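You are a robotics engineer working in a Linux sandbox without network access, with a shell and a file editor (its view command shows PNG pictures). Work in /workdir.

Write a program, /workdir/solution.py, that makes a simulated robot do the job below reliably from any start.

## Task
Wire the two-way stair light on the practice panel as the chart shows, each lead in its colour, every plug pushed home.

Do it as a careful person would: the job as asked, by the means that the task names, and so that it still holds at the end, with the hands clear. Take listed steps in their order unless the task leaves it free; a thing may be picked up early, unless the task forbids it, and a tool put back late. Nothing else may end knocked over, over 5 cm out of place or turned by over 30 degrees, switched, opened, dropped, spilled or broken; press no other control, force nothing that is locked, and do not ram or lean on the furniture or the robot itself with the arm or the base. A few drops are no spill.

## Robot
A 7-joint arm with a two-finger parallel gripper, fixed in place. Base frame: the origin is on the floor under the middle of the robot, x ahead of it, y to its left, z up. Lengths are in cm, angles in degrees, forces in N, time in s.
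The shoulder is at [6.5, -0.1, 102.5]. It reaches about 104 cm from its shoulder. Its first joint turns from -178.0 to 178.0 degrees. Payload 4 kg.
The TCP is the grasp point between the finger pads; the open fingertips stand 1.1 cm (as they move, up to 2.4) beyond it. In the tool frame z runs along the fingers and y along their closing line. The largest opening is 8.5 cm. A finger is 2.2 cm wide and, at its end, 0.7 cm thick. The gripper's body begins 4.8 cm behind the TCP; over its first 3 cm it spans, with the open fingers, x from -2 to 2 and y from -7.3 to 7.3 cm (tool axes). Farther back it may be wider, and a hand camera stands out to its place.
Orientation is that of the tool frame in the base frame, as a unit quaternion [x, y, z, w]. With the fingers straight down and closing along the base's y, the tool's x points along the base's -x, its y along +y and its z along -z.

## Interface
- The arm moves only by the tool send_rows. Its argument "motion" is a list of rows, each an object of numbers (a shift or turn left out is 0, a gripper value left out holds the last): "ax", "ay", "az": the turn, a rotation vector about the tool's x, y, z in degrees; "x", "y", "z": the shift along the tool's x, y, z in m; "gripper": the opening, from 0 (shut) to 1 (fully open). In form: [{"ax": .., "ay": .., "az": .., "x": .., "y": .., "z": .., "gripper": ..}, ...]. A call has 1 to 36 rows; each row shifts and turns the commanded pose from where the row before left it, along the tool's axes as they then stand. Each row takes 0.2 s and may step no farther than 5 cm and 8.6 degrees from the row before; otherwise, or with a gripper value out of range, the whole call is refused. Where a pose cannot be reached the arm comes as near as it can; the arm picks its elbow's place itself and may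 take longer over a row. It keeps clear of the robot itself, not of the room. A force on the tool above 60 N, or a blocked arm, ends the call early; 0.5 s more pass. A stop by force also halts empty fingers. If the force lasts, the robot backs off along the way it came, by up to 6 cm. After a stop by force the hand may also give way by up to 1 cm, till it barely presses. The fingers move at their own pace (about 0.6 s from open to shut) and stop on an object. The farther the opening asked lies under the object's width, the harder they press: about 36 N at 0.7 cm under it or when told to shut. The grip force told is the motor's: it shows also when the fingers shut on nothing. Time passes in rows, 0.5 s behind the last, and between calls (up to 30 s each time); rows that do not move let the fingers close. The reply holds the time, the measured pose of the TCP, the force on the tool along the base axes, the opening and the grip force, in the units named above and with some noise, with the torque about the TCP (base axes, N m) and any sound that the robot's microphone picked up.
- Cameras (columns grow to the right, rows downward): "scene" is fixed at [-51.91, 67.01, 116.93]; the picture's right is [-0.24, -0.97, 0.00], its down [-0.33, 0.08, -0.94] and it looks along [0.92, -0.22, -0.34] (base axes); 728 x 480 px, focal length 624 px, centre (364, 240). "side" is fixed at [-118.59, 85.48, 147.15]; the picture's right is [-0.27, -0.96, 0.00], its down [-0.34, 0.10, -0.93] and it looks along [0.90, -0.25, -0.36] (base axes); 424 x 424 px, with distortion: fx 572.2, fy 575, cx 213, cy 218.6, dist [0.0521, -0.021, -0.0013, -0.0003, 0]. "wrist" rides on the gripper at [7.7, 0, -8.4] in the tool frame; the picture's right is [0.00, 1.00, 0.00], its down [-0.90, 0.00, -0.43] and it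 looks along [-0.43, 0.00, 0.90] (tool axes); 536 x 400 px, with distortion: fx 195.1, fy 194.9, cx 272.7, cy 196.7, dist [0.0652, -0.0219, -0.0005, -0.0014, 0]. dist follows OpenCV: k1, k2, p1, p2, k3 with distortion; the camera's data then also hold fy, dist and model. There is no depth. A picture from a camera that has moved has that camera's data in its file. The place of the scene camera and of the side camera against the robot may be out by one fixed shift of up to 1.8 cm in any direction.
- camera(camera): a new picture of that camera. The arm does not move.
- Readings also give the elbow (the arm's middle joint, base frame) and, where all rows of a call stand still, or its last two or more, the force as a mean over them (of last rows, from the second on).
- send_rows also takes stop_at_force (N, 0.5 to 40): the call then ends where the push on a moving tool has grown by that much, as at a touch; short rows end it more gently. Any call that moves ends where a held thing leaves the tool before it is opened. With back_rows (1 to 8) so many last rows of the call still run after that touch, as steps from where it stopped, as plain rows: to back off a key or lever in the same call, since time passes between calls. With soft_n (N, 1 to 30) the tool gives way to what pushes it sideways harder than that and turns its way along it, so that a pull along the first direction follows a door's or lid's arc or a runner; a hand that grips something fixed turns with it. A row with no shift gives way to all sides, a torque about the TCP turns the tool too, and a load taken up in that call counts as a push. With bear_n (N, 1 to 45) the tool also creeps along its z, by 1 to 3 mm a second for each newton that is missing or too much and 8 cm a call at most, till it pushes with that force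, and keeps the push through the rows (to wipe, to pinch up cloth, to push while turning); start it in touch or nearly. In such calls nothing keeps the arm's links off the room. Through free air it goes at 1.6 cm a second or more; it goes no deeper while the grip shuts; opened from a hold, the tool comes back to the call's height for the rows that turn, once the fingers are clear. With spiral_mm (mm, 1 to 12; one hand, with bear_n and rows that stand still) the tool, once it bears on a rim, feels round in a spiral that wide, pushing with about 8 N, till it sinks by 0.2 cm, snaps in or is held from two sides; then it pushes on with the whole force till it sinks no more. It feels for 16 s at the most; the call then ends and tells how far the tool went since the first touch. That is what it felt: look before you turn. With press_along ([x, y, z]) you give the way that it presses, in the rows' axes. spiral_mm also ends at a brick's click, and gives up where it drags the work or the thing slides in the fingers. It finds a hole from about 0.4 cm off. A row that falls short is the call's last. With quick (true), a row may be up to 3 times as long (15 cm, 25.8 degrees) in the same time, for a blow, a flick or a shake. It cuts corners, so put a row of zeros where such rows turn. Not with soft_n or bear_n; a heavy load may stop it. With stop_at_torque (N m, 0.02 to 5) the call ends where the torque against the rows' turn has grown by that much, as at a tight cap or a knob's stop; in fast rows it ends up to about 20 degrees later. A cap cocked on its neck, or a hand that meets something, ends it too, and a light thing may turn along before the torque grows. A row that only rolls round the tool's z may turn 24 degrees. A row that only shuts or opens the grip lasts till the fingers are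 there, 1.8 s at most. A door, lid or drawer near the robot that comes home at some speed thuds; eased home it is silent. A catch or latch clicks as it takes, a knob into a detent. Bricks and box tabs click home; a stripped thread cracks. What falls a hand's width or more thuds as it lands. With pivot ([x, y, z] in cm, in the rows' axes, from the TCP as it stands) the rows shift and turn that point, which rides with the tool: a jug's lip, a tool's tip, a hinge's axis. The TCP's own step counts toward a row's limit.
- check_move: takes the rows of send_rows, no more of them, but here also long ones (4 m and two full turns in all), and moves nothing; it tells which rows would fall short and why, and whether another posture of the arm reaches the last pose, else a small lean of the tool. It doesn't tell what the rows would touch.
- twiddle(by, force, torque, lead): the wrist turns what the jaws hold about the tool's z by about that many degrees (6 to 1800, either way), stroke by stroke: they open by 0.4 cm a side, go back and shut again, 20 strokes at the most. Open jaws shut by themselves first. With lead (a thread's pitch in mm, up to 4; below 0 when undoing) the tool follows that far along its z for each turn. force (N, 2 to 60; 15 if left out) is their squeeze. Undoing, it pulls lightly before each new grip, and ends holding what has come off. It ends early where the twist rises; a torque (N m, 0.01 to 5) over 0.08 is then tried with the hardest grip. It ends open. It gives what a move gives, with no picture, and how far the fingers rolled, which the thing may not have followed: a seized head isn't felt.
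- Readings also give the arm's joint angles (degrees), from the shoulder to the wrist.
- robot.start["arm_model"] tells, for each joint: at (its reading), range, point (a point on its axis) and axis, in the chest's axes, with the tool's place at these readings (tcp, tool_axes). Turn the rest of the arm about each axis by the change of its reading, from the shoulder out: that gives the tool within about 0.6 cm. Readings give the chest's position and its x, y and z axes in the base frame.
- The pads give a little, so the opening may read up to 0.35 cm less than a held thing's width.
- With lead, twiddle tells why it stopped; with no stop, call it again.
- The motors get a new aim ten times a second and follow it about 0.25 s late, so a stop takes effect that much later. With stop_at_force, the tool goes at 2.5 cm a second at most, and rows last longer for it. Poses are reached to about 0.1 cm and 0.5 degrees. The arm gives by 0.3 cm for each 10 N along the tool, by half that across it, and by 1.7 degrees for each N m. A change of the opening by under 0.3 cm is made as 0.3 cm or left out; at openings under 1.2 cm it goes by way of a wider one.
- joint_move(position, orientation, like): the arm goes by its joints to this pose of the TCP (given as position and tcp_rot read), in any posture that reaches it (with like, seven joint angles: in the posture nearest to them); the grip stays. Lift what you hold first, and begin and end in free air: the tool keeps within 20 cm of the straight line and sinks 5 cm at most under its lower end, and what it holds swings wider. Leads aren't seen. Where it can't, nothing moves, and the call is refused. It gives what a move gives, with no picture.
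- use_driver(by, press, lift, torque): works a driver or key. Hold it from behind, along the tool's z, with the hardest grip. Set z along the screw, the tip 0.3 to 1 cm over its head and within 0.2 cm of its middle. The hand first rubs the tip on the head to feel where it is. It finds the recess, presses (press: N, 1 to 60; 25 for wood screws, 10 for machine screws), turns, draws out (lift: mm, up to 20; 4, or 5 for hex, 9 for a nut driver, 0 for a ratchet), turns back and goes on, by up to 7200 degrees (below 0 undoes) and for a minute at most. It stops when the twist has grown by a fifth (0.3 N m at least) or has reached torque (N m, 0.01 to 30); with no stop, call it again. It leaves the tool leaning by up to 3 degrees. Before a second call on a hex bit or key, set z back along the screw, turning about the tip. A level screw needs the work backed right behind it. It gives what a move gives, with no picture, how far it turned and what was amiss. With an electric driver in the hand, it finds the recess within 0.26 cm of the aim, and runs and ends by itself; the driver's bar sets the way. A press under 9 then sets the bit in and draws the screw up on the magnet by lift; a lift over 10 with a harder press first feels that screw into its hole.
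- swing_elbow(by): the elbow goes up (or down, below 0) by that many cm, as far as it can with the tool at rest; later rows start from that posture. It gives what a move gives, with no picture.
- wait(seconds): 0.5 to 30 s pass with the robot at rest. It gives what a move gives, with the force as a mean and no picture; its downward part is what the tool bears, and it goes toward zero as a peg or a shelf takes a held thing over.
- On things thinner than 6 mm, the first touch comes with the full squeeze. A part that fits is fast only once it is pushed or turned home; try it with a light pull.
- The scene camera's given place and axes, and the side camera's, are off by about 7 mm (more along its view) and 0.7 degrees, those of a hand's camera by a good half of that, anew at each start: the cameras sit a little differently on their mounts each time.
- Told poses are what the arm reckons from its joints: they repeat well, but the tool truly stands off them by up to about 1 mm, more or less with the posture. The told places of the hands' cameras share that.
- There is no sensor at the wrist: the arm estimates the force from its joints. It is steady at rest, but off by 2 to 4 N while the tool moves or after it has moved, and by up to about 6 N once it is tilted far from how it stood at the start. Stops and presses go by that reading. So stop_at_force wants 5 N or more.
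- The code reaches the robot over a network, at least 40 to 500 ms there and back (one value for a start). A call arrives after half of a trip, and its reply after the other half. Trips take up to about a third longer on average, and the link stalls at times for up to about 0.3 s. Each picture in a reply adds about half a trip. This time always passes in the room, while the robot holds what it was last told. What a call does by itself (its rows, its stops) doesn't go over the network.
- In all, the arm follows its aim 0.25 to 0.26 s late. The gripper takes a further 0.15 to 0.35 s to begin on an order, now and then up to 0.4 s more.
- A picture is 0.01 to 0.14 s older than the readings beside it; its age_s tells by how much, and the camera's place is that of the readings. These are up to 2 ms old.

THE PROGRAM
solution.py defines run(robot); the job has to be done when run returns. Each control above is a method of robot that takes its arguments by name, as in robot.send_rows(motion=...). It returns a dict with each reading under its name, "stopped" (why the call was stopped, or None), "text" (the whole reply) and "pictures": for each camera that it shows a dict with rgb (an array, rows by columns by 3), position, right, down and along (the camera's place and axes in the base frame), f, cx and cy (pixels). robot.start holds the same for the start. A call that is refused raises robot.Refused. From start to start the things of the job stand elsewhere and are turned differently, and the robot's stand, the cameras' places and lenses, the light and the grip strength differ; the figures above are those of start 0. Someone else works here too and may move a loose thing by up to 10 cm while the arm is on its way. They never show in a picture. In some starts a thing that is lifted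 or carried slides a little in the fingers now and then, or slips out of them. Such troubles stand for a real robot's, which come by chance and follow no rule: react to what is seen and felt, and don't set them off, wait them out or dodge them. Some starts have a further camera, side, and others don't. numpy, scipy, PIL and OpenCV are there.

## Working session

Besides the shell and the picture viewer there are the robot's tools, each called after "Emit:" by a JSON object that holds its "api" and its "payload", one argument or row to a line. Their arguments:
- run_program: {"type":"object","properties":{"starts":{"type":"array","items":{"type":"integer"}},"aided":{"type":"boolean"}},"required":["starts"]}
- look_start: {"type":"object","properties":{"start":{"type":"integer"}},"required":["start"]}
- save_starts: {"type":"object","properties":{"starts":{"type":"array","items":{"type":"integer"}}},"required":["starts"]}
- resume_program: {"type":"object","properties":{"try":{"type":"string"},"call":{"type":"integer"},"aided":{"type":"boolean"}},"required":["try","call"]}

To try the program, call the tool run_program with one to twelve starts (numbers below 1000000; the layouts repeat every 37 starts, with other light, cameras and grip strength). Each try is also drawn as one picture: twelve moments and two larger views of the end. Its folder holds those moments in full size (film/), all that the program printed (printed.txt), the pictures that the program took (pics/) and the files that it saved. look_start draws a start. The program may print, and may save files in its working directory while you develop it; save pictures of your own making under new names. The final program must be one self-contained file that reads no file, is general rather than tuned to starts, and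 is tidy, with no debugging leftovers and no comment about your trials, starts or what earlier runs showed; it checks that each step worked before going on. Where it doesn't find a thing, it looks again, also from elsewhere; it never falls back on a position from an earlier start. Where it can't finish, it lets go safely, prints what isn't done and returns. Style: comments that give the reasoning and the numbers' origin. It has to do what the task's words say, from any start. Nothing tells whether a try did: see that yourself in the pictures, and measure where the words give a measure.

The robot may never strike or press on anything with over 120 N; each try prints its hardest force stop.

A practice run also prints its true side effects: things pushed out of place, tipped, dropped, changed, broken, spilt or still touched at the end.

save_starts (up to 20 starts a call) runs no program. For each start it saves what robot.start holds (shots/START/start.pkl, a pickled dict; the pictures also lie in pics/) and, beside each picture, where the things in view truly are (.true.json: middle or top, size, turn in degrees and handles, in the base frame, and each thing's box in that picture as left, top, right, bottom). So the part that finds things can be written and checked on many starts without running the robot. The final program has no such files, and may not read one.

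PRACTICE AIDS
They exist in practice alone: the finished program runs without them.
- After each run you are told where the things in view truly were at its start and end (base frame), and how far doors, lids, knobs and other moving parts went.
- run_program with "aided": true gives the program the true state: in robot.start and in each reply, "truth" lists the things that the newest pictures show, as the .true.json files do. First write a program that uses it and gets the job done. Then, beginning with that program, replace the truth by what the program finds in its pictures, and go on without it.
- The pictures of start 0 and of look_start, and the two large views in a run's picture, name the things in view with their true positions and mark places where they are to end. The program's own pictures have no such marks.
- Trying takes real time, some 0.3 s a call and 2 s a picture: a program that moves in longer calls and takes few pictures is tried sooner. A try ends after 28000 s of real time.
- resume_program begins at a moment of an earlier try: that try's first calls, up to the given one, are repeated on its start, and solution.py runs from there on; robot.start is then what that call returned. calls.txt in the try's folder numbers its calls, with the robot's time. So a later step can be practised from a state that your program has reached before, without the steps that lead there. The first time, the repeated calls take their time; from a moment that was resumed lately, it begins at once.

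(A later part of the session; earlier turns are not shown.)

```bash
cd /workdir/dev/src; cat 30_view.py 60_job.py
```

```text
# ---------------------------------------------------------------- pictures
class View:
    """One picture with its camera, and the joints' twists if that rides on the hand."""

    def __init__(self, picture, twists=np.zeros((5, 6))):
        self.rgb, self.twists = picture["rgb"], twists
        self.focal = np.array([picture["f"], picture.get("fy", picture["f"])])
        self.centre = np.array([picture["cx"], picture["cy"]])
        self.dist = np.array(picture.get("dist", np.zeros(5)), float)
        axes = np.stack([picture["right"], picture["down"], picture["along"]], 1)
        squared = Rotation.from_matrix(axes).as_matrix()
        self.told = Pose(np.array(picture["position"], float), squared)
        self.p, self.R = self.told

    def place(self, origin, axes, errors=np.zeros(11)):
        """Put the camera in the work frame; errors are its mount's (shift, turn) and the joints'."""
        p, R = corrected(self.told, self.twists, errors[6:])
        self.p = (p + R @ errors[:3] - origin) @ axes
        self.R = axes.T @ R @ Rotation.from_rotvec(errors[3:6], degrees=True).as_matrix()
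        return self

    def project(self, points):
        local = (points - self.p) @ self.R
        depth = np.maximum(local[..., 2], 1e-3)
        x, y = local[..., 0] / depth, local[..., 1] / depth
        k1, k2, p1, p2, _ = self.dist
        r2 = np.minimum(x * x + y * y, 3.2)    # the lens formula folds back beyond the corners
        gain = 1 + r2 * (k1 + k2 * r2)
        xy = np.clip(x * y, -2, 2)
        u = x * gain + 2 * p1 * xy + p2 * (r2 + 2 * np.minimum(x * x, r2))
        v = y * gain + 2 * p2 * xy + p1 * (r2 + 2 * np.minimum(y * y, r2))
        return np.stack([u, v], -1) * self.focal + self.centre

    def rays(self, pixels):
        flat = cv2.undistortPoints(((pixels - self.centre) / self.focal).reshape(-1, 1, 2),
                                   np.eye(3), self.dist).reshape(-1, 2)
        return unit(np.c_[flat, np.ones(len(flat))]) @ self.R.T

    def sample(self, image, points, outside=0.0):
        """The image's values where points show."""
        uv = np.clip(self.project(points), -9, 9999).astype(np.float32).reshape(-1, 2)
        padded = np.pad(uv, ((0, -len(uv) % 1024), (0, 0))).reshape(-1, 1024, 2)
        values = cv2.remap(image, padded, None, cv2.INTER_LINEAR, borderValue=outside)
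        return values.reshape(-1, *image.shape[2:])[:len(uv)].reshape(
            points.shape[:-1] + image.shape[2:])


def coloured_spots(view):
    """Middles and colours of the compact red, yellow and green spots in a picture."""
    image = cv2.GaussianBlur(view.rgb.astype(np.float32), (0, 0), 0.7)
    light = image.sum(2)
    white = np.median(image[light >= np.percentile(light, 97)], 0)
    r, g, b = (image / white).transpose(2, 0, 1)
    masks = {"red": (r - np.maximum(g, b) > 0.25 * r + 0.05) & (g - b < 0.4 * (r - b)),
             "yellow": (g - b > 0.22 * g + 0.04) & (r > 0.9 * g) & (g - b > 0.4 * (r - b)),
             "green": g - np.maximum(r, b) > 0.12 * g + 0.02}
    pixels, colours = [], []
    for colour, mask in masks.items():
        mask = cv2.morphologyEx(mask.astype(np.uint8), cv2.MORPH_CLOSE, np.ones((3, 3)))
        _, _, stats, middles = cv2.connectedComponentsWithStats(mask)
        for (_, _, width, height, area), middle in zip(stats[1:], middles[1:]):
            if 6 <= area < 900 and area > 0.4 * width * height:
                pixels.append(middle)
                colours.append(colour)
    return np.array(pixels).reshape(-1, 2), np.array(colours)


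Match = namedtuple("Match", "score origin heading sockets pixels")
FOUND = 7         # a match counts from this many of the 12 coloured sockets on


def match_panel(view):
    """Find the socket grid in one picture (base frame).

    Seen on any level plane under the camera the grid keeps its shape, and its scale tells the
    panel's height. The chart's copy of it leans, so it is distorted and does not match.
    """
    best = Match(0, None, None, None, None)
    pixels, colours = coloured_spots(view)
    if len(pixels) < 6:
        return best
    rays = view.rays(pixels)
    below = rays[:, 2] < -0.1
    pixels, colours, rays = pixels[below], colours[below], rays[below]
    spots = (rays[:, 0] + 1j * rays[:, 1]) / -rays[:, 2]
    grid = GRID[:, 0] + 1j * GRID[:, 1]
    same = GRID_COLOURS[:, None] == colours
    for a, b in itertools.combinations(range(len(grid)), 2):
        i, j = np.nonzero(same[a][:, None] & same[b] & ~np.eye(len(spots), dtype=bool))
        if abs(grid[a] - grid[b]) < 8 or not len(i):
            continue
        scale = (grid[b] - grid[a]) / (spots[j] - spots[i])
        seen = grid[a] + scale[:, None] * (spots - spots[i][:, None])
        miss = np.where(same, abs(seen[:, None] - grid[:, None]), 9)
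        at_table_height = abs(view.p[2] - abs(scale) - 80) < 35
        scores = np.exp(-(miss.min(2) / 0.7) ** 2).sum(1) * at_table_height
        k = scores.argmax()
        if scores[k] > best.score:
            offset = (spots[i[k]] - grid[a] / scale[k]) * abs(scale[k])
            found = miss[k].min(1) < 0.7
            best = Match(scores[k], view.p + [offset.real, offset.imag, -abs(scale[k])],
                         -np.degrees(np.angle(scale[k])), np.nonzero(found)[0],
                         pixels[miss[k].argmin(1)[found]])
    return best


def disc_middles(view):
    """Indices and exact pixels of the sockets whose discs show whole, from their rims."""
    darkest = cv2.GaussianBlur(view.rgb.min(2).astype(np.float32), (0, 0), 0.6)
    spokes = np.array([level(a) for a in np.arange(0, 360, 10)])
    radii = np.linspace(0.55, 1.55, 34)
    model = np.c_[np.ones(len(spokes)), spokes[:, :2]]
    indices, middles = [], []
    for index, middle in enumerate(GRID.copy()):
        for _ in range(3):
            values = view.sample(darkest, middle + spokes[:, None] * radii[:, None])
            rise = np.gradient(values, axis=1)
            near = abs(np.arange(len(radii)) - rise.argmax(1)[:, None]) < 7
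            weight = np.maximum(rise - rise.max(1, keepdims=True) / 2, 0) * near + 1e-9
            rim = weight @ radii / weight.sum(1)
            trust = np.ones(len(spokes))
            for _ in range(5):
                fit = np.linalg.lstsq(model * trust[:, None], rim * trust, rcond=None)[0]
                miss = abs(model @ fit - rim)
                trust = 1 / (1 + (miss / 0.05) ** 2)
            middle[:2] += np.clip(fit[1:], -0.4, 0.4)
        contrast = np.median(values[:, -6] - values[:, 3]) / (np.median(values[:, -6]) + 1)
        if abs(fit[0] - DISC) < 0.08 and np.mean(miss < 0.06) > 0.75 and contrast > 0.3:
            indices.append(index)
            middles.append(middle)
    return np.array(indices, int), view.project(np.array(middles).reshape(-1, 3))


def calibrate(views, origin, heading):
    """Fit the errors of camera mount and joints, and the panel's place, to the sockets in view.

    The first joint's error is taken up by the panel's place, the last one's by the mount. Gives
    None if too few views show the sockets, or if they disagree by over half a pixel.
    """
    def misses(x, seen):
        for view in views:
            view.place(x[11:14], turn("Z", x[14]), x[:11])
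        # The mount is told to be off by some 4 mm and 0.4 degrees, the joints by less.
        return np.concatenate([(view.project(GRID[which]) - pixels).ravel()
                               for view, (which, pixels) in zip(views, seen) if len(which)]
                              + [0.3 * x[:6], x[6:11]])

    matches = [match_panel(view.place(np.zeros(3), np.eye(3))) for view in views]
    seen = [(m.sockets, m.pixels) if m.score >= FOUND else ([], []) for m in matches]
    x = np.r_[np.zeros(11), origin, heading]
    for _ in range(3):
        if sum(len(which) > 5 for which, _ in seen) < 6:
            return None
        x = least_squares(misses, x, args=(seen,), loss="soft_l1", f_scale=0.4).x
        error = np.median(abs(misses(x, seen)))
        seen = [disc_middles(view) for view in views]
    log("calibrated", x, error, [len(which) for which, _ in seen])
    return (x[:11], x[11:14], x[14]) if error < 0.5 else None


def chart_pose(x, y, heading):
    """The middle of the chart's foot, and its axes: to the right, up the sheet, out of it."""
    return Pose(np.array([x, y, TABLE]), turn("ZX", [heading, 90 - CHART_LEAN]))


def find_chart(views):
    """Slide and turn the chart behind the panel till its coloured dots fall on their colours."""
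    places = np.mgrid[-24:24:0.7, 8:36:0.7].reshape(2, -1).T
    feet = np.c_[places, np.full(len(places), TABLE)]
    headings = np.arange(-36, 37, 2)
    scores = np.zeros((len(headings), len(places)))
    for view in views:
        r, g, b = cv2.GaussianBlur(view.rgb.astype(np.float32), (0, 0), 1.5).transpose(2, 0, 1)
        for colour, tint in (("red", r - g), ("yellow", g - b), ("green", 2 * (g - r))):
            tint = np.clip(tint / (r + g + b + 30), 0, 0.15)
            dots = CHART_DOTS[GRID_COLOURS == colour]
            for score, heading in zip(scores, headings):
                offsets = dots @ chart_pose(0, 0, heading).R[:, :2].T
                score += view.sample(tint, feet + offsets[:, None]).sum(0)
    i, j = np.unravel_index(scores.argmax(), scores.shape)
    return chart_pose(*places[j], headings[i])


def chart_distance(chart, points):
    """Distance from the chart, taken as solid behind its sheet to cover its prop."""
    half, height = CHART_SIZE[0] / 2, CHART_SIZE[1]
    return box_distance((points - chart.p) @ chart.R, [-half, -8, -14], [half, height, 0])


def solid_distance(points):
    """Distance from the table and the panel."""
    return np.minimum(points[..., 2] - TABLE, box_distance(points, *PANEL))


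def sphere_distance(points, spheres):
    """Distance from the nearest of some spheres (x, y, z, radius)."""
    gaps = np.linalg.norm(points[..., None, :] - spheres[:, :3], axis=-1) - spheres[:, 3]
    return gaps.min(-1)


# ---------------------------------------------------------------- getting about and looking
TABLE_AREAS = [np.array([x, y, TABLE]) for x, y in ((-34, -2), (0, -12), (32, -2))]
ELEVATIONS = (45, 57, 70, 85)                 # of the hand camera's looks


def log(*args):
    pass


class Scout:
    """Moves the empty hand, looks, and keeps what is known of the bench."""

    def __init__(self, robot):
        self.robot, self.arm = robot, Arm(robot)
        self.errors, self.chart = np.zeros(11), None
        self.seated = []                                    # sockets whose plugs are home
        self.loose = {colour: [] for colour in COLOURS}     # loose plugs as last seen
        self.cords = {}                                     # each colour's cells in the last look
        self.clutter = np.zeros((0, 5))                     # lumps of all leads on the bench

    @property
    def room(self):
        return Room(self.chart, self.seated, self.clutter)

    def headroom(self, poses):
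        corners = hand_corners(poses).reshape(len(poses.p), -1, 3)
        return np.minimum(np.minimum(box_distance(corners, *ARCHES), corners[..., 2] - 4),
                          surroundings_distance(self.chart, corners) - 2).min(1)

    def raised(self, pose, height=ARCHES[1, 2] + 1):
        lowest = hand_corners(stacked([pose]))[..., 2].min()
        return Pose(pose.p + max(height - lowest, 0) * UP, pose.R)

    def above(self, pose):
        """Poses over the arches, within reach, from which to come down on a pose."""
        heading, _, lean = angles_of(pose.R)
        inward = unit((self.arm.shoulder - pose.p) * [1, 1, 0])
        eased = orient([heading, 0, np.clip(lean, 5, 25)])
        options = [self.raised(Pose(pose.p + shift * inward, R))
                   for shift in (0, 5, 10, 16, -6) for R in (pose.R, eased)]
        return [option for option in options if self.arm.margin(*option)[0] > 3][:2]

    def home(self, toward):
        """A pose high up at easy reach; joint_move may sink 5 cm from it and still be clear."""
        outward = heading_of(toward - self.arm.shoulder)
        place = np.r_[(self.arm.shoulder + 44 * level(outward))[:2], ARCHES[1, 2] + 9]
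        return Pose(place, orient([outward, 0, 0]))

    def ways_to(self, goal):
        """Ways for the empty hand: straight if that is clear, else over everything."""
        arm, room = self.arm, self.room
        ways = [[goal]] if self.headroom(stacked(arm.route([goal]))).min() > 0 else []
        ends = list(itertools.product(self.above(arm.pose), self.above(goal)))
        ways += [[up, down, goal] for up, down in ends]
        ways += [[up, self.home((up.p + down.p) / 2), down, goal] for up, down in ends]
        for way in ways:
            poses = stacked(arm.route(way, step=4.5))
            if (arm.margin(*poses)[1:].min(initial=9) > 0
                    and room.clearance(poses, OPEN)[1:].min(initial=9) > 0.1):
                yield way

    def travel(self, goal, onward=()):
        """Take the empty hand to goal, if from there it can also go on through `onward`."""
        arm, onward = self.arm, list(onward)
        if self.headroom(stacked([arm.pose]))[0] > 0:
            arm.lift_elbow()
        for afresh in (arm.wound_up, True):
            if afresh and not self.unwind(goal.p):
                return False
            for way in itertools.islice(self.ways_to(goal), 3):
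                route = arm.route(way, step=4.5)
                if arm.can_follow(route + onward):
                    if arm.follow(route):
                        log("travel stopped", arm.reading["stopped"])
                        break
                    # The arm picks its posture as it goes, so the way on is checked once more.
                    if not onward or ((afresh or not arm.wound_up) and arm.can_follow(onward)):
                        return True
                    log("recheck failed", arm.wound_up)
                    break
            if afresh or not self.above(goal):
                return False

    def unwind(self, toward):
        """Give the joints their full travel back, high over the table."""
        arm = self.arm
        for up in self.above(arm.pose)[:1]:
            arm.follow(arm.route([up]))
        arm.follow(arm.route([self.raised(arm.pose, ARCHES[1, 2] + 6)]))
        return arm.change_posture(self.home(toward))

    def picture(self):
        """A picture is older than the pose told with it, so the arm has to be quite at rest."""
        self.arm.note(self.robot.wait(seconds=0.5))
        return Sight(self.robot.camera(camera="wrist")["pictures"]["wrist"], self.arm.twists)

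    def placed(self, sight):
        return sight.place(self.arm.origin, self.arm.axes, self.errors).analyse(self.chart)

    def look_at(self, target, count=4, closest=25, turned=0, elevations=ELEVATIONS):
        """Pictures of a place from directions well apart, as near as the arm can get."""
        outward = heading_of(target - self.arm.shoulder)
        options = list(itertools.product(np.arange(-105, 106, 15) + outward + turned,
                                         elevations, closest + np.array([0, 4, 9, 15])))
        poses = stacked([self.arm.looking(target, *option) for option in options])
        eyes = poses.p + poses.R @ CAMERA
        directions = unit(eyes - target)
        lines = target + 0.7 * UP + directions[:, None] * np.arange(2, 9)[:, None]
        usable = ((self.arm.margin(*poses) > 8) & (self.headroom(poses) > 0)
                  & (box_distance(lines, *PANEL).min(1) > 0))
        merit = np.array([-1.3 * distance - 0.06 * abs(heading - outward - turned)
                          for heading, _, distance in options])
        apart, sights = np.full(len(options), 50.0), []
        for _ in range(count + 4):
            if len(sights) == count or not usable.any():
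                break
            way = np.linalg.norm(poses.p - self.arm.pose.p, axis=1)
            i = np.where(usable, merit + apart - 0.1 * way, -np.inf).argmax()
            usable &= angle_between(directions, directions[i]) > 12
            if self.travel(Pose(poses.p[i], poses.R[i])):
                sights.append(self.picture())
                apart = np.minimum(apart, angle_between(directions, directions[i]))
        return sights

    def take_in(self, sights, colours, centre, radius):
        """Bring the clutter, and the loose plugs of these colours, up to date round a place."""
        def within(points):
            return np.linalg.norm((points - centre)[:, :2], axis=1) < radius

        def covered(points):
            return (np.sum([sight.shows(points) for sight in sights], 0) >= 2) & within(points)

        low, high = np.r_[centre[:2] - radius, TABLE + 0.4], np.r_[centre[:2] + radius, 19]
        clutter = [self.clutter[~covered(self.clutter[:, :3])]] if len(self.clutter) else []
        found = []
        for colour in COLOURS:
            cells, thickness, views = carve(sights, colour, low, high)
            keep = (within(cells) & (cells[:, 1] > BENCH_FRONT - 3)
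                    & (chart_distance(self.chart, cells) > 1))
            cells, thickness, views = cells[keep], thickness[keep], views[keep]
            self.cords[colour] = cells[views >= 2]
            clutter.append(lumps(cells, thickness, views, colour))
            if colour in colours:
                fixed = [seated_plug(socket) for socket in self.seated] + found
                low_down = cells[:, 2] < 9
                plugs = find_plugs(sights, colour, cells[low_down], thickness[low_down], fixed)
                self.loose[colour] = plugs + [plug for plug in self.loose[colour]
                                              if not covered(plug.p[None])[0]]
                found += plugs
        self.clutter = np.concatenate(clutter)
        return found

    def survey(self, colour, target, turned):
        sights = [self.placed(sight) for sight in self.look_at(target, turned=turned)]
        return sights, self.take_in(sights, [colour], target, 26) if len(sights) > 1 else []

    def sight_panel(self):
        """The panel's rough place, from the first pictures or else by looking round."""
        views = [View(picture) for picture in self.robot.start["pictures"].values()]
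        matches = [match_panel(view) for view in views]
        for heading in (0, 45, -45, 90, -90):
            if max(match.score for match in matches) >= FOUND:
                break
            # No farther out and no lower than the hand stands at the start.
            place = SHOULDER + 40 * level(heading) + 10 * UP
            self.arm.change_posture(Pose(place, orient([heading, 0, 25])))
            views.append(self.picture())
            matches.append(match_panel(views[-1]))
        best = max(matches, key=lambda match: match.score)
        if best.score < FOUND:
            raise Trouble("the panel is not to be seen")
        for view, match in zip(views, matches):
            match = match if match.score >= FOUND else best
            view.place(match.origin, turn("Z", match.heading))
        self.arm.set_frame(best.origin, best.heading)
        self.chart = find_chart(views)
        return best

    def map_bench(self):
        """Find the panel, measure it from close by, and find the leads round it."""
        rough = self.sight_panel()
        self.arm.grip(OPEN)
        self.unwind(np.zeros(3))
        sights = []
        for turned in (0, 7, -5):
            # Many postures, and low ones as for plugging in, tell the joints' errors apart.
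            sights += self.look_at(np.zeros(3), 6, 25, turned + 7, (36, 50, 75))
            sights += self.look_at(np.array([-1.0, -2.0, 0.0]), 4, 30, turned)
            for area in TABLE_AREAS[::2]:
                sights += self.look_at(area, 3, 32, turned)
            fit = calibrate(sights, rough.origin, rough.heading)
            if fit is not None:
                break
        else:
            raise Trouble("the hand camera's views of the sockets do not agree")
        self.errors, origin, heading = fit
        self.arm.offsets = self.errors[6:]
        self.arm.set_frame(origin, heading)
        sights = [sight.place(origin, self.arm.axes, self.errors) for sight in sights[-10:]]
        self.chart = find_chart(sights)
        self.take_in([self.placed(sight) for sight in sights], COLOURS, np.zeros(3), 58)

    def inspect(self, place=np.zeros(3), elevations=ELEVATIONS):
        """Look the panel over, and strike off the sockets that have lost their plugs."""
        sights = list(map(self.placed, self.look_at(place + 2 * UP, 5, 27, 0, elevations)))
        if len(sights) < 2:
            raise Trouble("the panel cannot be looked over")
        self.take_in(sights, [], place, 26)
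        self.seated = [socket for socket in self.seated if not missing(sights, seated_plug(socket))]
        log("inspected", len(self.seated))
        return sights
```

```bash
cd /workdir/dev/src; cat 70_wire.py
```

```text
# ---------------------------------------------------------------- the job
# The chart's connections, from the back row to the front: the hand comes from the front, so it
# never has to reach over a finished lead.
CONNECTIONS = [("fuse IN", "supply L"), ("switch B C", "lamp L"), ("switch A C", "fuse OUT"),
               ("switch A 1", "switch B 1"), ("switch A 2", "switch B 2"),
               ("supply N", "lamp N"), ("lamp E", "supply E")]
# Where (y) to set a short lead's second plug down, between the panel and the bench's edge.
LANDINGS = (-12.0, -14.5, -10.0)


class Lead:
    """What is known of the lead that is being wired."""

    def __init__(self, sockets):
        self.sockets, self.colour = sockets, SOCKETS[sockets[0]][2]
        self.middle = np.mean([PLACE[socket] for socket in sockets], 0)
        self.short = cord_length(self.colour) == SHORT
        self.place = None                     # where the plug to be taken next should be
        self.standing = None                  # the socket that it stands in without being home
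        self.others = []                      # the plugs of other leads of its colour
        self.attempts = 0
        self.fumbles = 0                      # attempts since a plug was last got hold of
        self.detours = 0                      # times in a row that a plug was only laid elsewhere
        self.landings = itertools.cycle(LANDINGS)


class Job(Scout):
    def __init__(self, robot):
        super().__init__(robot)
        self.mishaps = []                     # poses where something went wrong
        self.hindered = []                    # sockets where a plug had to be drawn out again
        self.leads = [Lead(sockets) for sockets in CONNECTIONS]
        self.popped = False

    @property
    def planner(self):
        return Planner(self.arm, self.room, self.mishaps)

    # ------------------------------------------------------------ handling a plug
    def approach(self, plans):
        """Go to the stand-off of the first plan that the arm can follow to its end."""
        for plan in itertools.islice(plans, 6):
            start = grasp_pose(plan.grasp)
            held = in_hand(plan.grasp.plug, start)
            # A hard push has the arm aim some 4 cm below the last waypoint.
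            last = plan.waypoints[-1]
            push = [Pose(last.p - 4 * UP, last.R)] if plan.socket else []
            onward = [start] + self.arm.route(plan.waypoints + push, tip_of(held), start=start)
            log("plan", plan)
            if self.travel(backed_off(start), onward):
                return plan
        return None

    def take(self, grasp, sights):
        """Look once more, close the fingers on the plug, and tell how it sits in them."""
        arm, plug = self.arm, grasp.plug
        close = self.placed(self.picture())
        depth, known = close.depth_in(plug.colour, along_plug(plug, np.linspace(-1.2, 0.6, 5)))
        if (known.sum() > 1 and np.median(depth[known]) < 0.1) or not true_colour([close], plug):
            raise Trouble("the plug has been moved")
        if not socket_of(plug):
            outline = Outline(sights + [close], plug.colour, plug.p)
            plug = Plug(plug.colour, *outline.settle(plug.p, plug.axis), plug.quality)
            log("refit", plug.p - grasp.plug.p, angle_between(plug.axis, grasp.plug.axis))
        pose = grasp_pose(grasp._replace(plug=plug))
        if grasp.skew:
            arm.grip(opening_for(grasp.skew))
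        arm.move([backed_off(pose, 1.5)], step=2.5)
        arm.follow(arm.route([pose], step=0.5), stop_at_force=10)
        if np.linalg.norm(arm.pose.p - pose.p) > 0.7 and plug.p[2] < TABLE + 1:
            self.slide_aside(plug)
            raise Trouble("something lay under the fingers")
        arm.grip(0)
        log("gripped", arm.opening, arm.pose.p - pose.p)
        if not 1.0 < arm.opening < 1.6:
            raise Trouble("the fingers did not close on the plug alone")
        return in_hand(plug, arm.pose)

    def slide_aside(self, plug):
        """Press lightly on what a finger has landed on, and slide it along past the plug."""
        arm, along = self.arm, unit(plug.axis * [1, 1, 0])
        # Forward is best, which draws its cord after it; but not up against the panel.
        shifts = sorted((4.5 * along, -4.5 * along),
                        key=lambda shift: box_distance(plug.p + 1.6 * shift, *PANEL) < 3)
        for shift in shifts:
            route = arm.route([arm.shifted(shift)], step=0.3)
            if (self.room.clearance(stacked(route), OPEN).min() > 0
                    and route[-1].p[1] > BENCH_FRONT + 3):
                arm.bear(8, [{}] * 4 + arm.rows(route))
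                log("slid", shift, arm.pose.p - route[-1].p, arm.force)
                break
        arm.move([backed_off(arm.pose, 2)])

    def tow(self, plan):
        """Move a plug by its cord, gently; the next look shows how it has come to lie."""
        arm = self.arm
        arm.follow(arm.route([grasp_pose(plan.grasp)], step=0.5), stop_at_force=10)
        arm.grip(0)
        log("cord", arm.opening, arm.pose.p - grasp_pose(plan.grasp).p)
        if arm.opening > 1.0:
            raise Trouble("the fingers did not close on the cord alone")
        arm.follow(arm.route(plan.waypoints, step=0.5), stop_at_force=10)
        log("towed", arm.reading["stopped"])

    def tip(self, held):
        return self.arm.pose.p + self.arm.pose.R @ tip_of(held)

    def depth_of(self, held):
        """How far the held plug's tip is below the panel's top."""
        return -self.tip(held)[2]

    def find_hole(self, held, socket):
        """Lower the pin into the socket as far as the catch; on the rim, feel round for the hole.

        A plug can only turn in the fingers about their closing line, and its cord turns it so
        that the pin points toward the hand. Such a pin jams some 0.6 deep, until the hand, drawn
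        back over the socket, levers the plug upright.
        """
        arm, R = self.arm, self.arm.pose.R
        ahead = level(angles_of(R)[0])
        for offset in (0, 0.7, 0, -0.7, 1.3):
            spot = PLACE[socket] + offset * ahead
            if self.depth_of(held) > -0.4:
                # A cocked pin sticks in the hole's mouth, and takes a firm pull.
                arm.follow(arm.route([arm.shifted((self.depth_of(held) + 1.5) * UP)]))
                arm.move([holding(held, spot + z * UP, R) for z in (1.5, 0.7)])
            down = [holding(held, spot + z * UP, R) for z in (0.5, -0.9)]
            arm.follow(arm.route(down, step=0.15), stop_at_force=8)
            log("lowered", self.depth_of(held), arm.force)
            if self.depth_of(held) < 0.7:
                arm.bear(10, [{}] * 10, spiral_mm=7)
                log("spiral", self.tip(held) - PLACE[socket], arm.reading["stopped"])
            off = (self.tip(held) - PLACE[socket]) @ ahead
            if 0.4 < self.depth_of(held) < 0.8 and off > 0.25:
                back = arm.route([arm.shifted(-(off + 0.4) * ahead)], step=0.1)
                arm.bear(10, arm.rows(back) + [{}] * 3)
                log("levered", (self.tip(held) - PLACE[socket]) @ ahead, self.depth_of(held))
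            if self.depth_of(held) > 0.45:
                return
        raise Trouble("the pin does not find the hole")

    def press(self, force, idle_force):
        """Bring the push on the plug to this force, straight down; tell how far the hand sank.

        Arm and pads together give 0.04 cm per newton along the tool and 0.06 across it. The
        sideways force is kept at nothing, because it would jam the pin.
        """
        arm, before = self.arm, self.arm.pose
        give = 0.06 * np.eye(3) - 0.02 * np.outer(before.R[:, 2], before.R[:, 2])
        arm.lean(give @ (arm.force - idle_force - force * UP))
        log("pushed", arm.force - idle_force, self.depth_of(HELD_PLUG[0]), arm.heard)
        return before.p[2] - arm.pose.p[2]

    def can_press(self):
        """Not once the fingers have lost the plug, or have slid down it as far as the panel."""
        arm = self.arm
        lowest = hand_corners(stacked([arm.pose]), HELD)[0, 0, :, 2].min()
        return arm.opening > 1.0 and lowest > 0.12

    def push_home(self, idle_force):
        """Press harder each time, until the plug snaps in; tell whether it went freely."""
        arm, freely = self.arm, True
        for force in (14, 21, 27, 33, 39, 45, 50, 50):
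            if "snap" in arm.heard or not self.can_press():
                break
            # Under a hard push a plug jumps the last 0.45; onto a cord it only creeps.
            freely = self.press(force, idle_force) > 0.3 or force < 39
            if arm.reading["stopped"]:
                break
        # The snap comes up to 0.3 short of home: press on until the plug sinks no more.
        for force in (27, 33, 39):
            if "snap" not in arm.heard or not self.can_press():
                break
            if self.press(force, idle_force) < 0.12:
                break
        for _ in range(2):
            if (arm.force - idle_force)[2] > 7:
                self.press(3, idle_force)
        return freely

    def insert(self, held, socket):
        """Put the plug into the socket; draw it out again, twice at most, if it is hindered."""
        arm, idle_force = self.arm, self.arm.force
        self.find_hole(held, socket)
        log("held", held)
        if self.push_home(idle_force) or self.hindered.count(socket) >= 2:
            return
        self.hindered.append(socket)
        arm.lean(4 * UP)
        if "pop" in arm.heard or "snap" not in arm.heard:
            arm.heard = ""
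            raise Trouble("something is caught under the plug")
        if arm.opening > 1.0 and not arm.reading["stopped"]:
            # It is latched and does not come: make good what the pull has loosened.
            arm.lean(-4 * UP)
            self.push_home(idle_force)

    def carry_out(self, plan, held):
        """Take the held plug where the plan says. If that fails on the way, put it back."""
        arm, socket, waypoints = self.arm, plan.socket, plan.waypoints
        if socket is not None:
            # Stand the plug upright over the socket as it truly sits in the fingers.
            R = orient([angles_of(waypoints[-1].R)[0], 0, angle_between(held.axis, UP)])
            waypoints = waypoints[:-2] + [holding(held, PLACE[socket] + z * UP, R)
                                          for z in (2.0, 0.7)]
        route = [arm.shifted(0.3 * UP)] + arm.route(waypoints, tip_of(held), 2.5)
        arrived = False
        try:
            self.carry(route[1:])
            arrived = True
            if socket is not None:
                self.insert(held, socket)
        except Trouble:
            failed_at = arm.pose
            if arm.opening > 1.0 and "left the tool" not in (arm.reading["stopped"] or ""):
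                self.retrace((self.planner.way_out(plan) if arrived else None) or route)
            self.mishaps.append(failed_at)
            raise

    def retrace(self, route):
        """Go back to a route's beginning, if need be past poses where the arm gets stuck."""
        for skipped in (0, 1, 3):
            first = max(nearest(route, self.arm.pose) - skipped, 0)
            if not self.arm.follow(self.arm.route(route[first::-1])):
                break

    def carry(self, route):
        stopped = self.arm.follow(route)
        if stopped or self.arm.opening < 1.0:
            raise Trouble(f"the plug did not arrive: {stopped or 'it slipped out'}")

    def let_go(self):
        self.arm.grip(OPEN)
        self.arm.follow(self.arm.route([backed_off(self.arm.pose)], step=2.0))

    # ------------------------------------------------------------ wiring a lead
    def free(self, lead):
        return [socket for socket in lead.sockets if socket not in self.seated]

    def anchor(self, lead):
        """The lead's plug that is home already, if there is one."""
        return next((seated_plug(s) for s in lead.sockets if s in self.seated), None)

    def handiest(self, lead):
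        """Where the best loose plug to begin the lead with was last seen."""
        planner = self.planner

        def bother(plug):
            grasps = planner.grasps(plug, (56, 72)) or [
                grasp._replace(cost=grasp.cost + 2) for grasp in planner.grasps(plug, (90, 120))]
            return ((grasps[0].cost if grasps else 15) + np.linalg.norm(plug.p - lead.middle) / 4
                    + 25 * max(0.8 - plug.quality, 0))

        plugs = self.loose[lead.colour]
        return min(plugs, key=bother).p if plugs else None

    def far_end(self, lead, plugs, fussy):
        """Which of the plugs hangs on the cord that comes out of the lead's seated plug.

        Those that lie as they did before the lead was lifted belong to other leads. Among the
        rest it is the one with an unbroken way along the cord.
        """
        length, sleeve = cord_length(lead.colour), along_plug(self.anchor(lead), SLEEVE)
        plugs = [plug for plug in plugs
                 if np.linalg.norm(along_plug(plug, SLEEVE) - sleeve) < length + 1
                 and not any(np.linalg.norm(plug.p - old.p) < 1.0 and plug.axis @ old.axis > 0.9
                             for old in lead.others)]
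        if not plugs:
            return []
        ends = [along_plug(plug, SLEEVE) for plug in plugs]
        gaps = np.maximum(ways_along(self.cords[lead.colour], sleeve, ends) - length, 0)
        log("gaps", gaps)
        best = np.argmin(gaps / 4 - [40 * min(plug.quality, 0.85) for plug in plugs])
        return [] if fussy and lead.others and gaps[best] > 25 else [plugs[best]]

    def seek(self, lead):
        """Look for the lead's next plug where it should be, then all round; give the sights too.

        The first round passes over doubtful plugs: shadows can look like black ones.
        """
        anchor = self.anchor(lead)
        places = [self.handiest(lead) if lead.place is None else lead.place]
        if anchor is not None:
            places += [anchor.p + [x, y, 0] for x, y in ((0, -9), (-9, 2), (9, 2))]
        places = [place for place in places + TABLE_AREAS if place is not None]
        for count, place in enumerate(2 * places):
            fussy = count < len(places)
            for _ in range(3):
                turned = 5 * ((lead.attempts + count) % 3 - 1)        # no look twice the same
                sights, plugs = self.survey(lead.colour, place, turned)
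                log("found", self.free(lead), place, plugs)
                for socket in self.free(lead):
                    plug = standing_plug(socket)
                    if socket in map(socket_of, plugs) or (
                            socket == lead.standing and not missing(sights, plug)):
                        return sights, [plug]
                plugs = [plug for plug in plugs if plug.quality > 0.7 or not fussy]
                if anchor is not None:
                    plugs = self.far_end(lead, plugs, fussy)
                close = [plug for plug in plugs if np.linalg.norm(plug.p - place) < 12]
                if close:
                    return sights, close
                if not plugs:
                    break
                place = max(plugs, key=lambda plug: plug.quality).p
        lead.attempts += 4
        raise Trouble(f"no {lead.colour} plug is to be seen")

    def choose(self, lead, sights, plugs):
        """Settle on a plan for one of the plugs and go to its stand-off."""
        planner, anchor, standing = self.planner, self.anchor(lead), socket_of(plugs[0])
        if standing in lead.sockets:
            return self.approach(planner.plans(plugs, [standing], anchor, None))
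        if anchor is None and lead.fumbles < 2:
            # A plug that is drawn from under another lead takes that lead with it.
            plugs = [plug for plug in plugs if not pinned(sights, plug)] or plugs
        landing = next(lead.landings) if lead.short and anchor is None else None
        # A cord can spring back each time its plug is laid elsewhere; then it is taken askew.
        direct = itertools.chain(*(planner.plans(plugs, self.free(lead), anchor, landing, skew)
                                   for skew in ((0, -20, 20) if lead.detours >= 2 else (0,))))
        moves = planner.moves(plugs, anchor)
        tows = planner.tows(plugs, anchor, sights, self.cords[lead.colour])
        if lead.short and lead.detours >= 4:
            plan = self.approach(direct) or self.begin_anew(lead)
            if plan is not None:
                return plan
        # What has failed twice is put last; every fourth time the cord is left alone, too.
        for plans in [[direct, moves, tows], [direct, moves, tows], [tows, direct, moves],
                      [direct, moves]][lead.fumbles % 4]:
            plan = self.approach(plans)
            if plan is not None:
                return plan
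        return self.begin_anew(lead)

    def begin_anew(self, lead):
        """The loose end lies where the fingers cannot get at it: go for the seated one."""
        anchor = self.anchor(lead)
        if anchor is None:
            return None
        self.seated.remove(socket_of(anchor))
        plan = self.approach(self.planner.plans([anchor], lead.sockets, None, next(lead.landings)))
        if plan is None:
            self.seated.append(socket_of(anchor))
        return plan

    def set_apart(self, lead, taken):
        """Before a lead is first lifted, note the plugs of its colour that are not on it."""
        plugs = [plug for plug in self.loose[lead.colour]
                 if plug.quality > 0.7 and np.linalg.norm(plug.p - taken.p) > 1]
        if plugs:
            ways = ways_along(self.cords[lead.colour], along_plug(taken, SLEEVE),
                              [along_plug(plug, SLEEVE) for plug in plugs])
            # A gap in the cord as seen leaves the nearest plug as the likeliest.
            doubts = np.minimum(ways, 40) / 4 + [np.linalg.norm(plug.p - taken.p) for plug in plugs]
            if doubts.min() < 22:
                del plugs[doubts.argmin()]
        waiting = sum(len(self.free(other)) for other in self.leads
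                      if other.colour == lead.colour and other is not lead)
        lead.others = sorted(plugs, key=lambda plug: -plug.quality)[:waiting]

    def advance(self, lead):
        """Bring one plug of the lead into its socket, or else to a better place."""
        arm = self.arm
        sights, plugs = self.seek(lead)
        lead.place, lead.standing = plugs[0].p, None
        plan = self.choose(lead, sights, plugs)
        lead.fumbles += 1
        if plan is None:
            raise Trouble("there is no way to take the plug")
        lead.detours = lead.detours + 1 if plan.socket is None else 0
        taken = plan.towed or plan.grasp.plug
        stood_in = socket_of(taken)
        if self.anchor(lead) is None and not stood_in:
            self.set_apart(lead, taken)
        self.loose[lead.colour] = list(lead.others)
        self.heed_pops()
        try:
            if plan.towed:
                held = taken._replace(p=(taken.p - grasp_pose(plan.grasp).p) @ arm.pose.R)
                self.tow(plan)
            else:
                held = self.take(plan.grasp, sights)
                lead.fumbles = 0
                self.carry_out(plan, held)
            lead.place = arm.pose.p + arm.pose.R @ held.p
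            if plan.socket is not None and "snap" not in arm.heard:
                lead.standing = plan.socket
                raise Trouble("the plug did not snap home")
        except Trouble:
            self.mishaps.append(arm.pose)
            lead.place = arm.pose.p * [1, 1, 0]
            raise
        finally:
            if stood_in:
                arm.heard = arm.heard.replace("pop", "", 1)
            self.let_go()
        if plan.socket is not None:
            self.seated.append(plan.socket)
            lead.place = PLACE[plan.socket] * [0.8, 0, 0] + [0, -7, -1] if lead.short else taken.p

    def gauge(self, lead):
        """Have a plug of a short lead put in anew, twice at most, if it does not stay quite home.

        It can snap in over its own folded cord, which then lifts it by the catch's play of 0.3.
        """
        sights = self.inspect(lead.middle, (40, 48))
        for socket in lead.sockets:
            if self.free(lead) or self.hindered.count(socket) >= 2:
                continue
            for turned in (7, -7):
                # Other leads hide the plug from some sides; it takes three readings to be sure.
                if len(heights_over_home(sights, socket)) < 3:
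                    more = self.look_at(PLACE[socket] + 3 * UP, 5, 25, turned, (36, 43, 50))
                    sights += map(self.placed, more)
            heights = heights_over_home(sights, socket)
            log("height", socket, np.array(heights))
            if len(heights) >= 3 and np.median(heights) > 0.21:
                self.hindered.append(socket)
                self.seated.remove(socket)
                lead.place, lead.standing = PLACE[socket], socket
                raise Trouble("a plug is not quite home")

    def heed_pops(self):
        """Forget what has been heard, but for a pop: that is a seated plug coming out."""
        self.popped |= "pop" in self.arm.heard
        self.arm.heard = ""

    def wire(self):
        """Work on the first unfinished lead, until a last look shows every plug in its socket."""
        checked = False
        while True:
            self.heed_pops()
            lead = next((lead for lead in self.leads
                         if self.free(lead) and lead.attempts < 16), None)
            if self.popped or (lead is None and not checked):
                self.inspect()
                self.popped, checked = False, True
                continue
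            if lead is None:
                return
            lead.attempts, checked = lead.attempts + 1, False
            try:
                self.advance(lead)
                if lead.short and not self.free(lead):
                    self.gauge(lead)
            except (Trouble, self.robot.Refused, ValueError) as trouble:
                # A fit to a poor picture raises ValueError; that, too, calls for a new look.
                log("trouble", trouble, isinstance(trouble, ValueError) and traceback.format_exc())
                print(" to ".join(lead.sockets) + ":", trouble)


def run(robot):
    job = Job(robot)
    try:
        job.map_bench()
        job.wire()
        job.unwind(np.zeros(3))
    except (Trouble, robot.Refused) as trouble:
        print(trouble)
    empty = [socket for socket in SOCKETS if socket not in job.seated]
    print("Not wired: " + ", ".join(empty) if empty else "All 14 plugs are home.")
```

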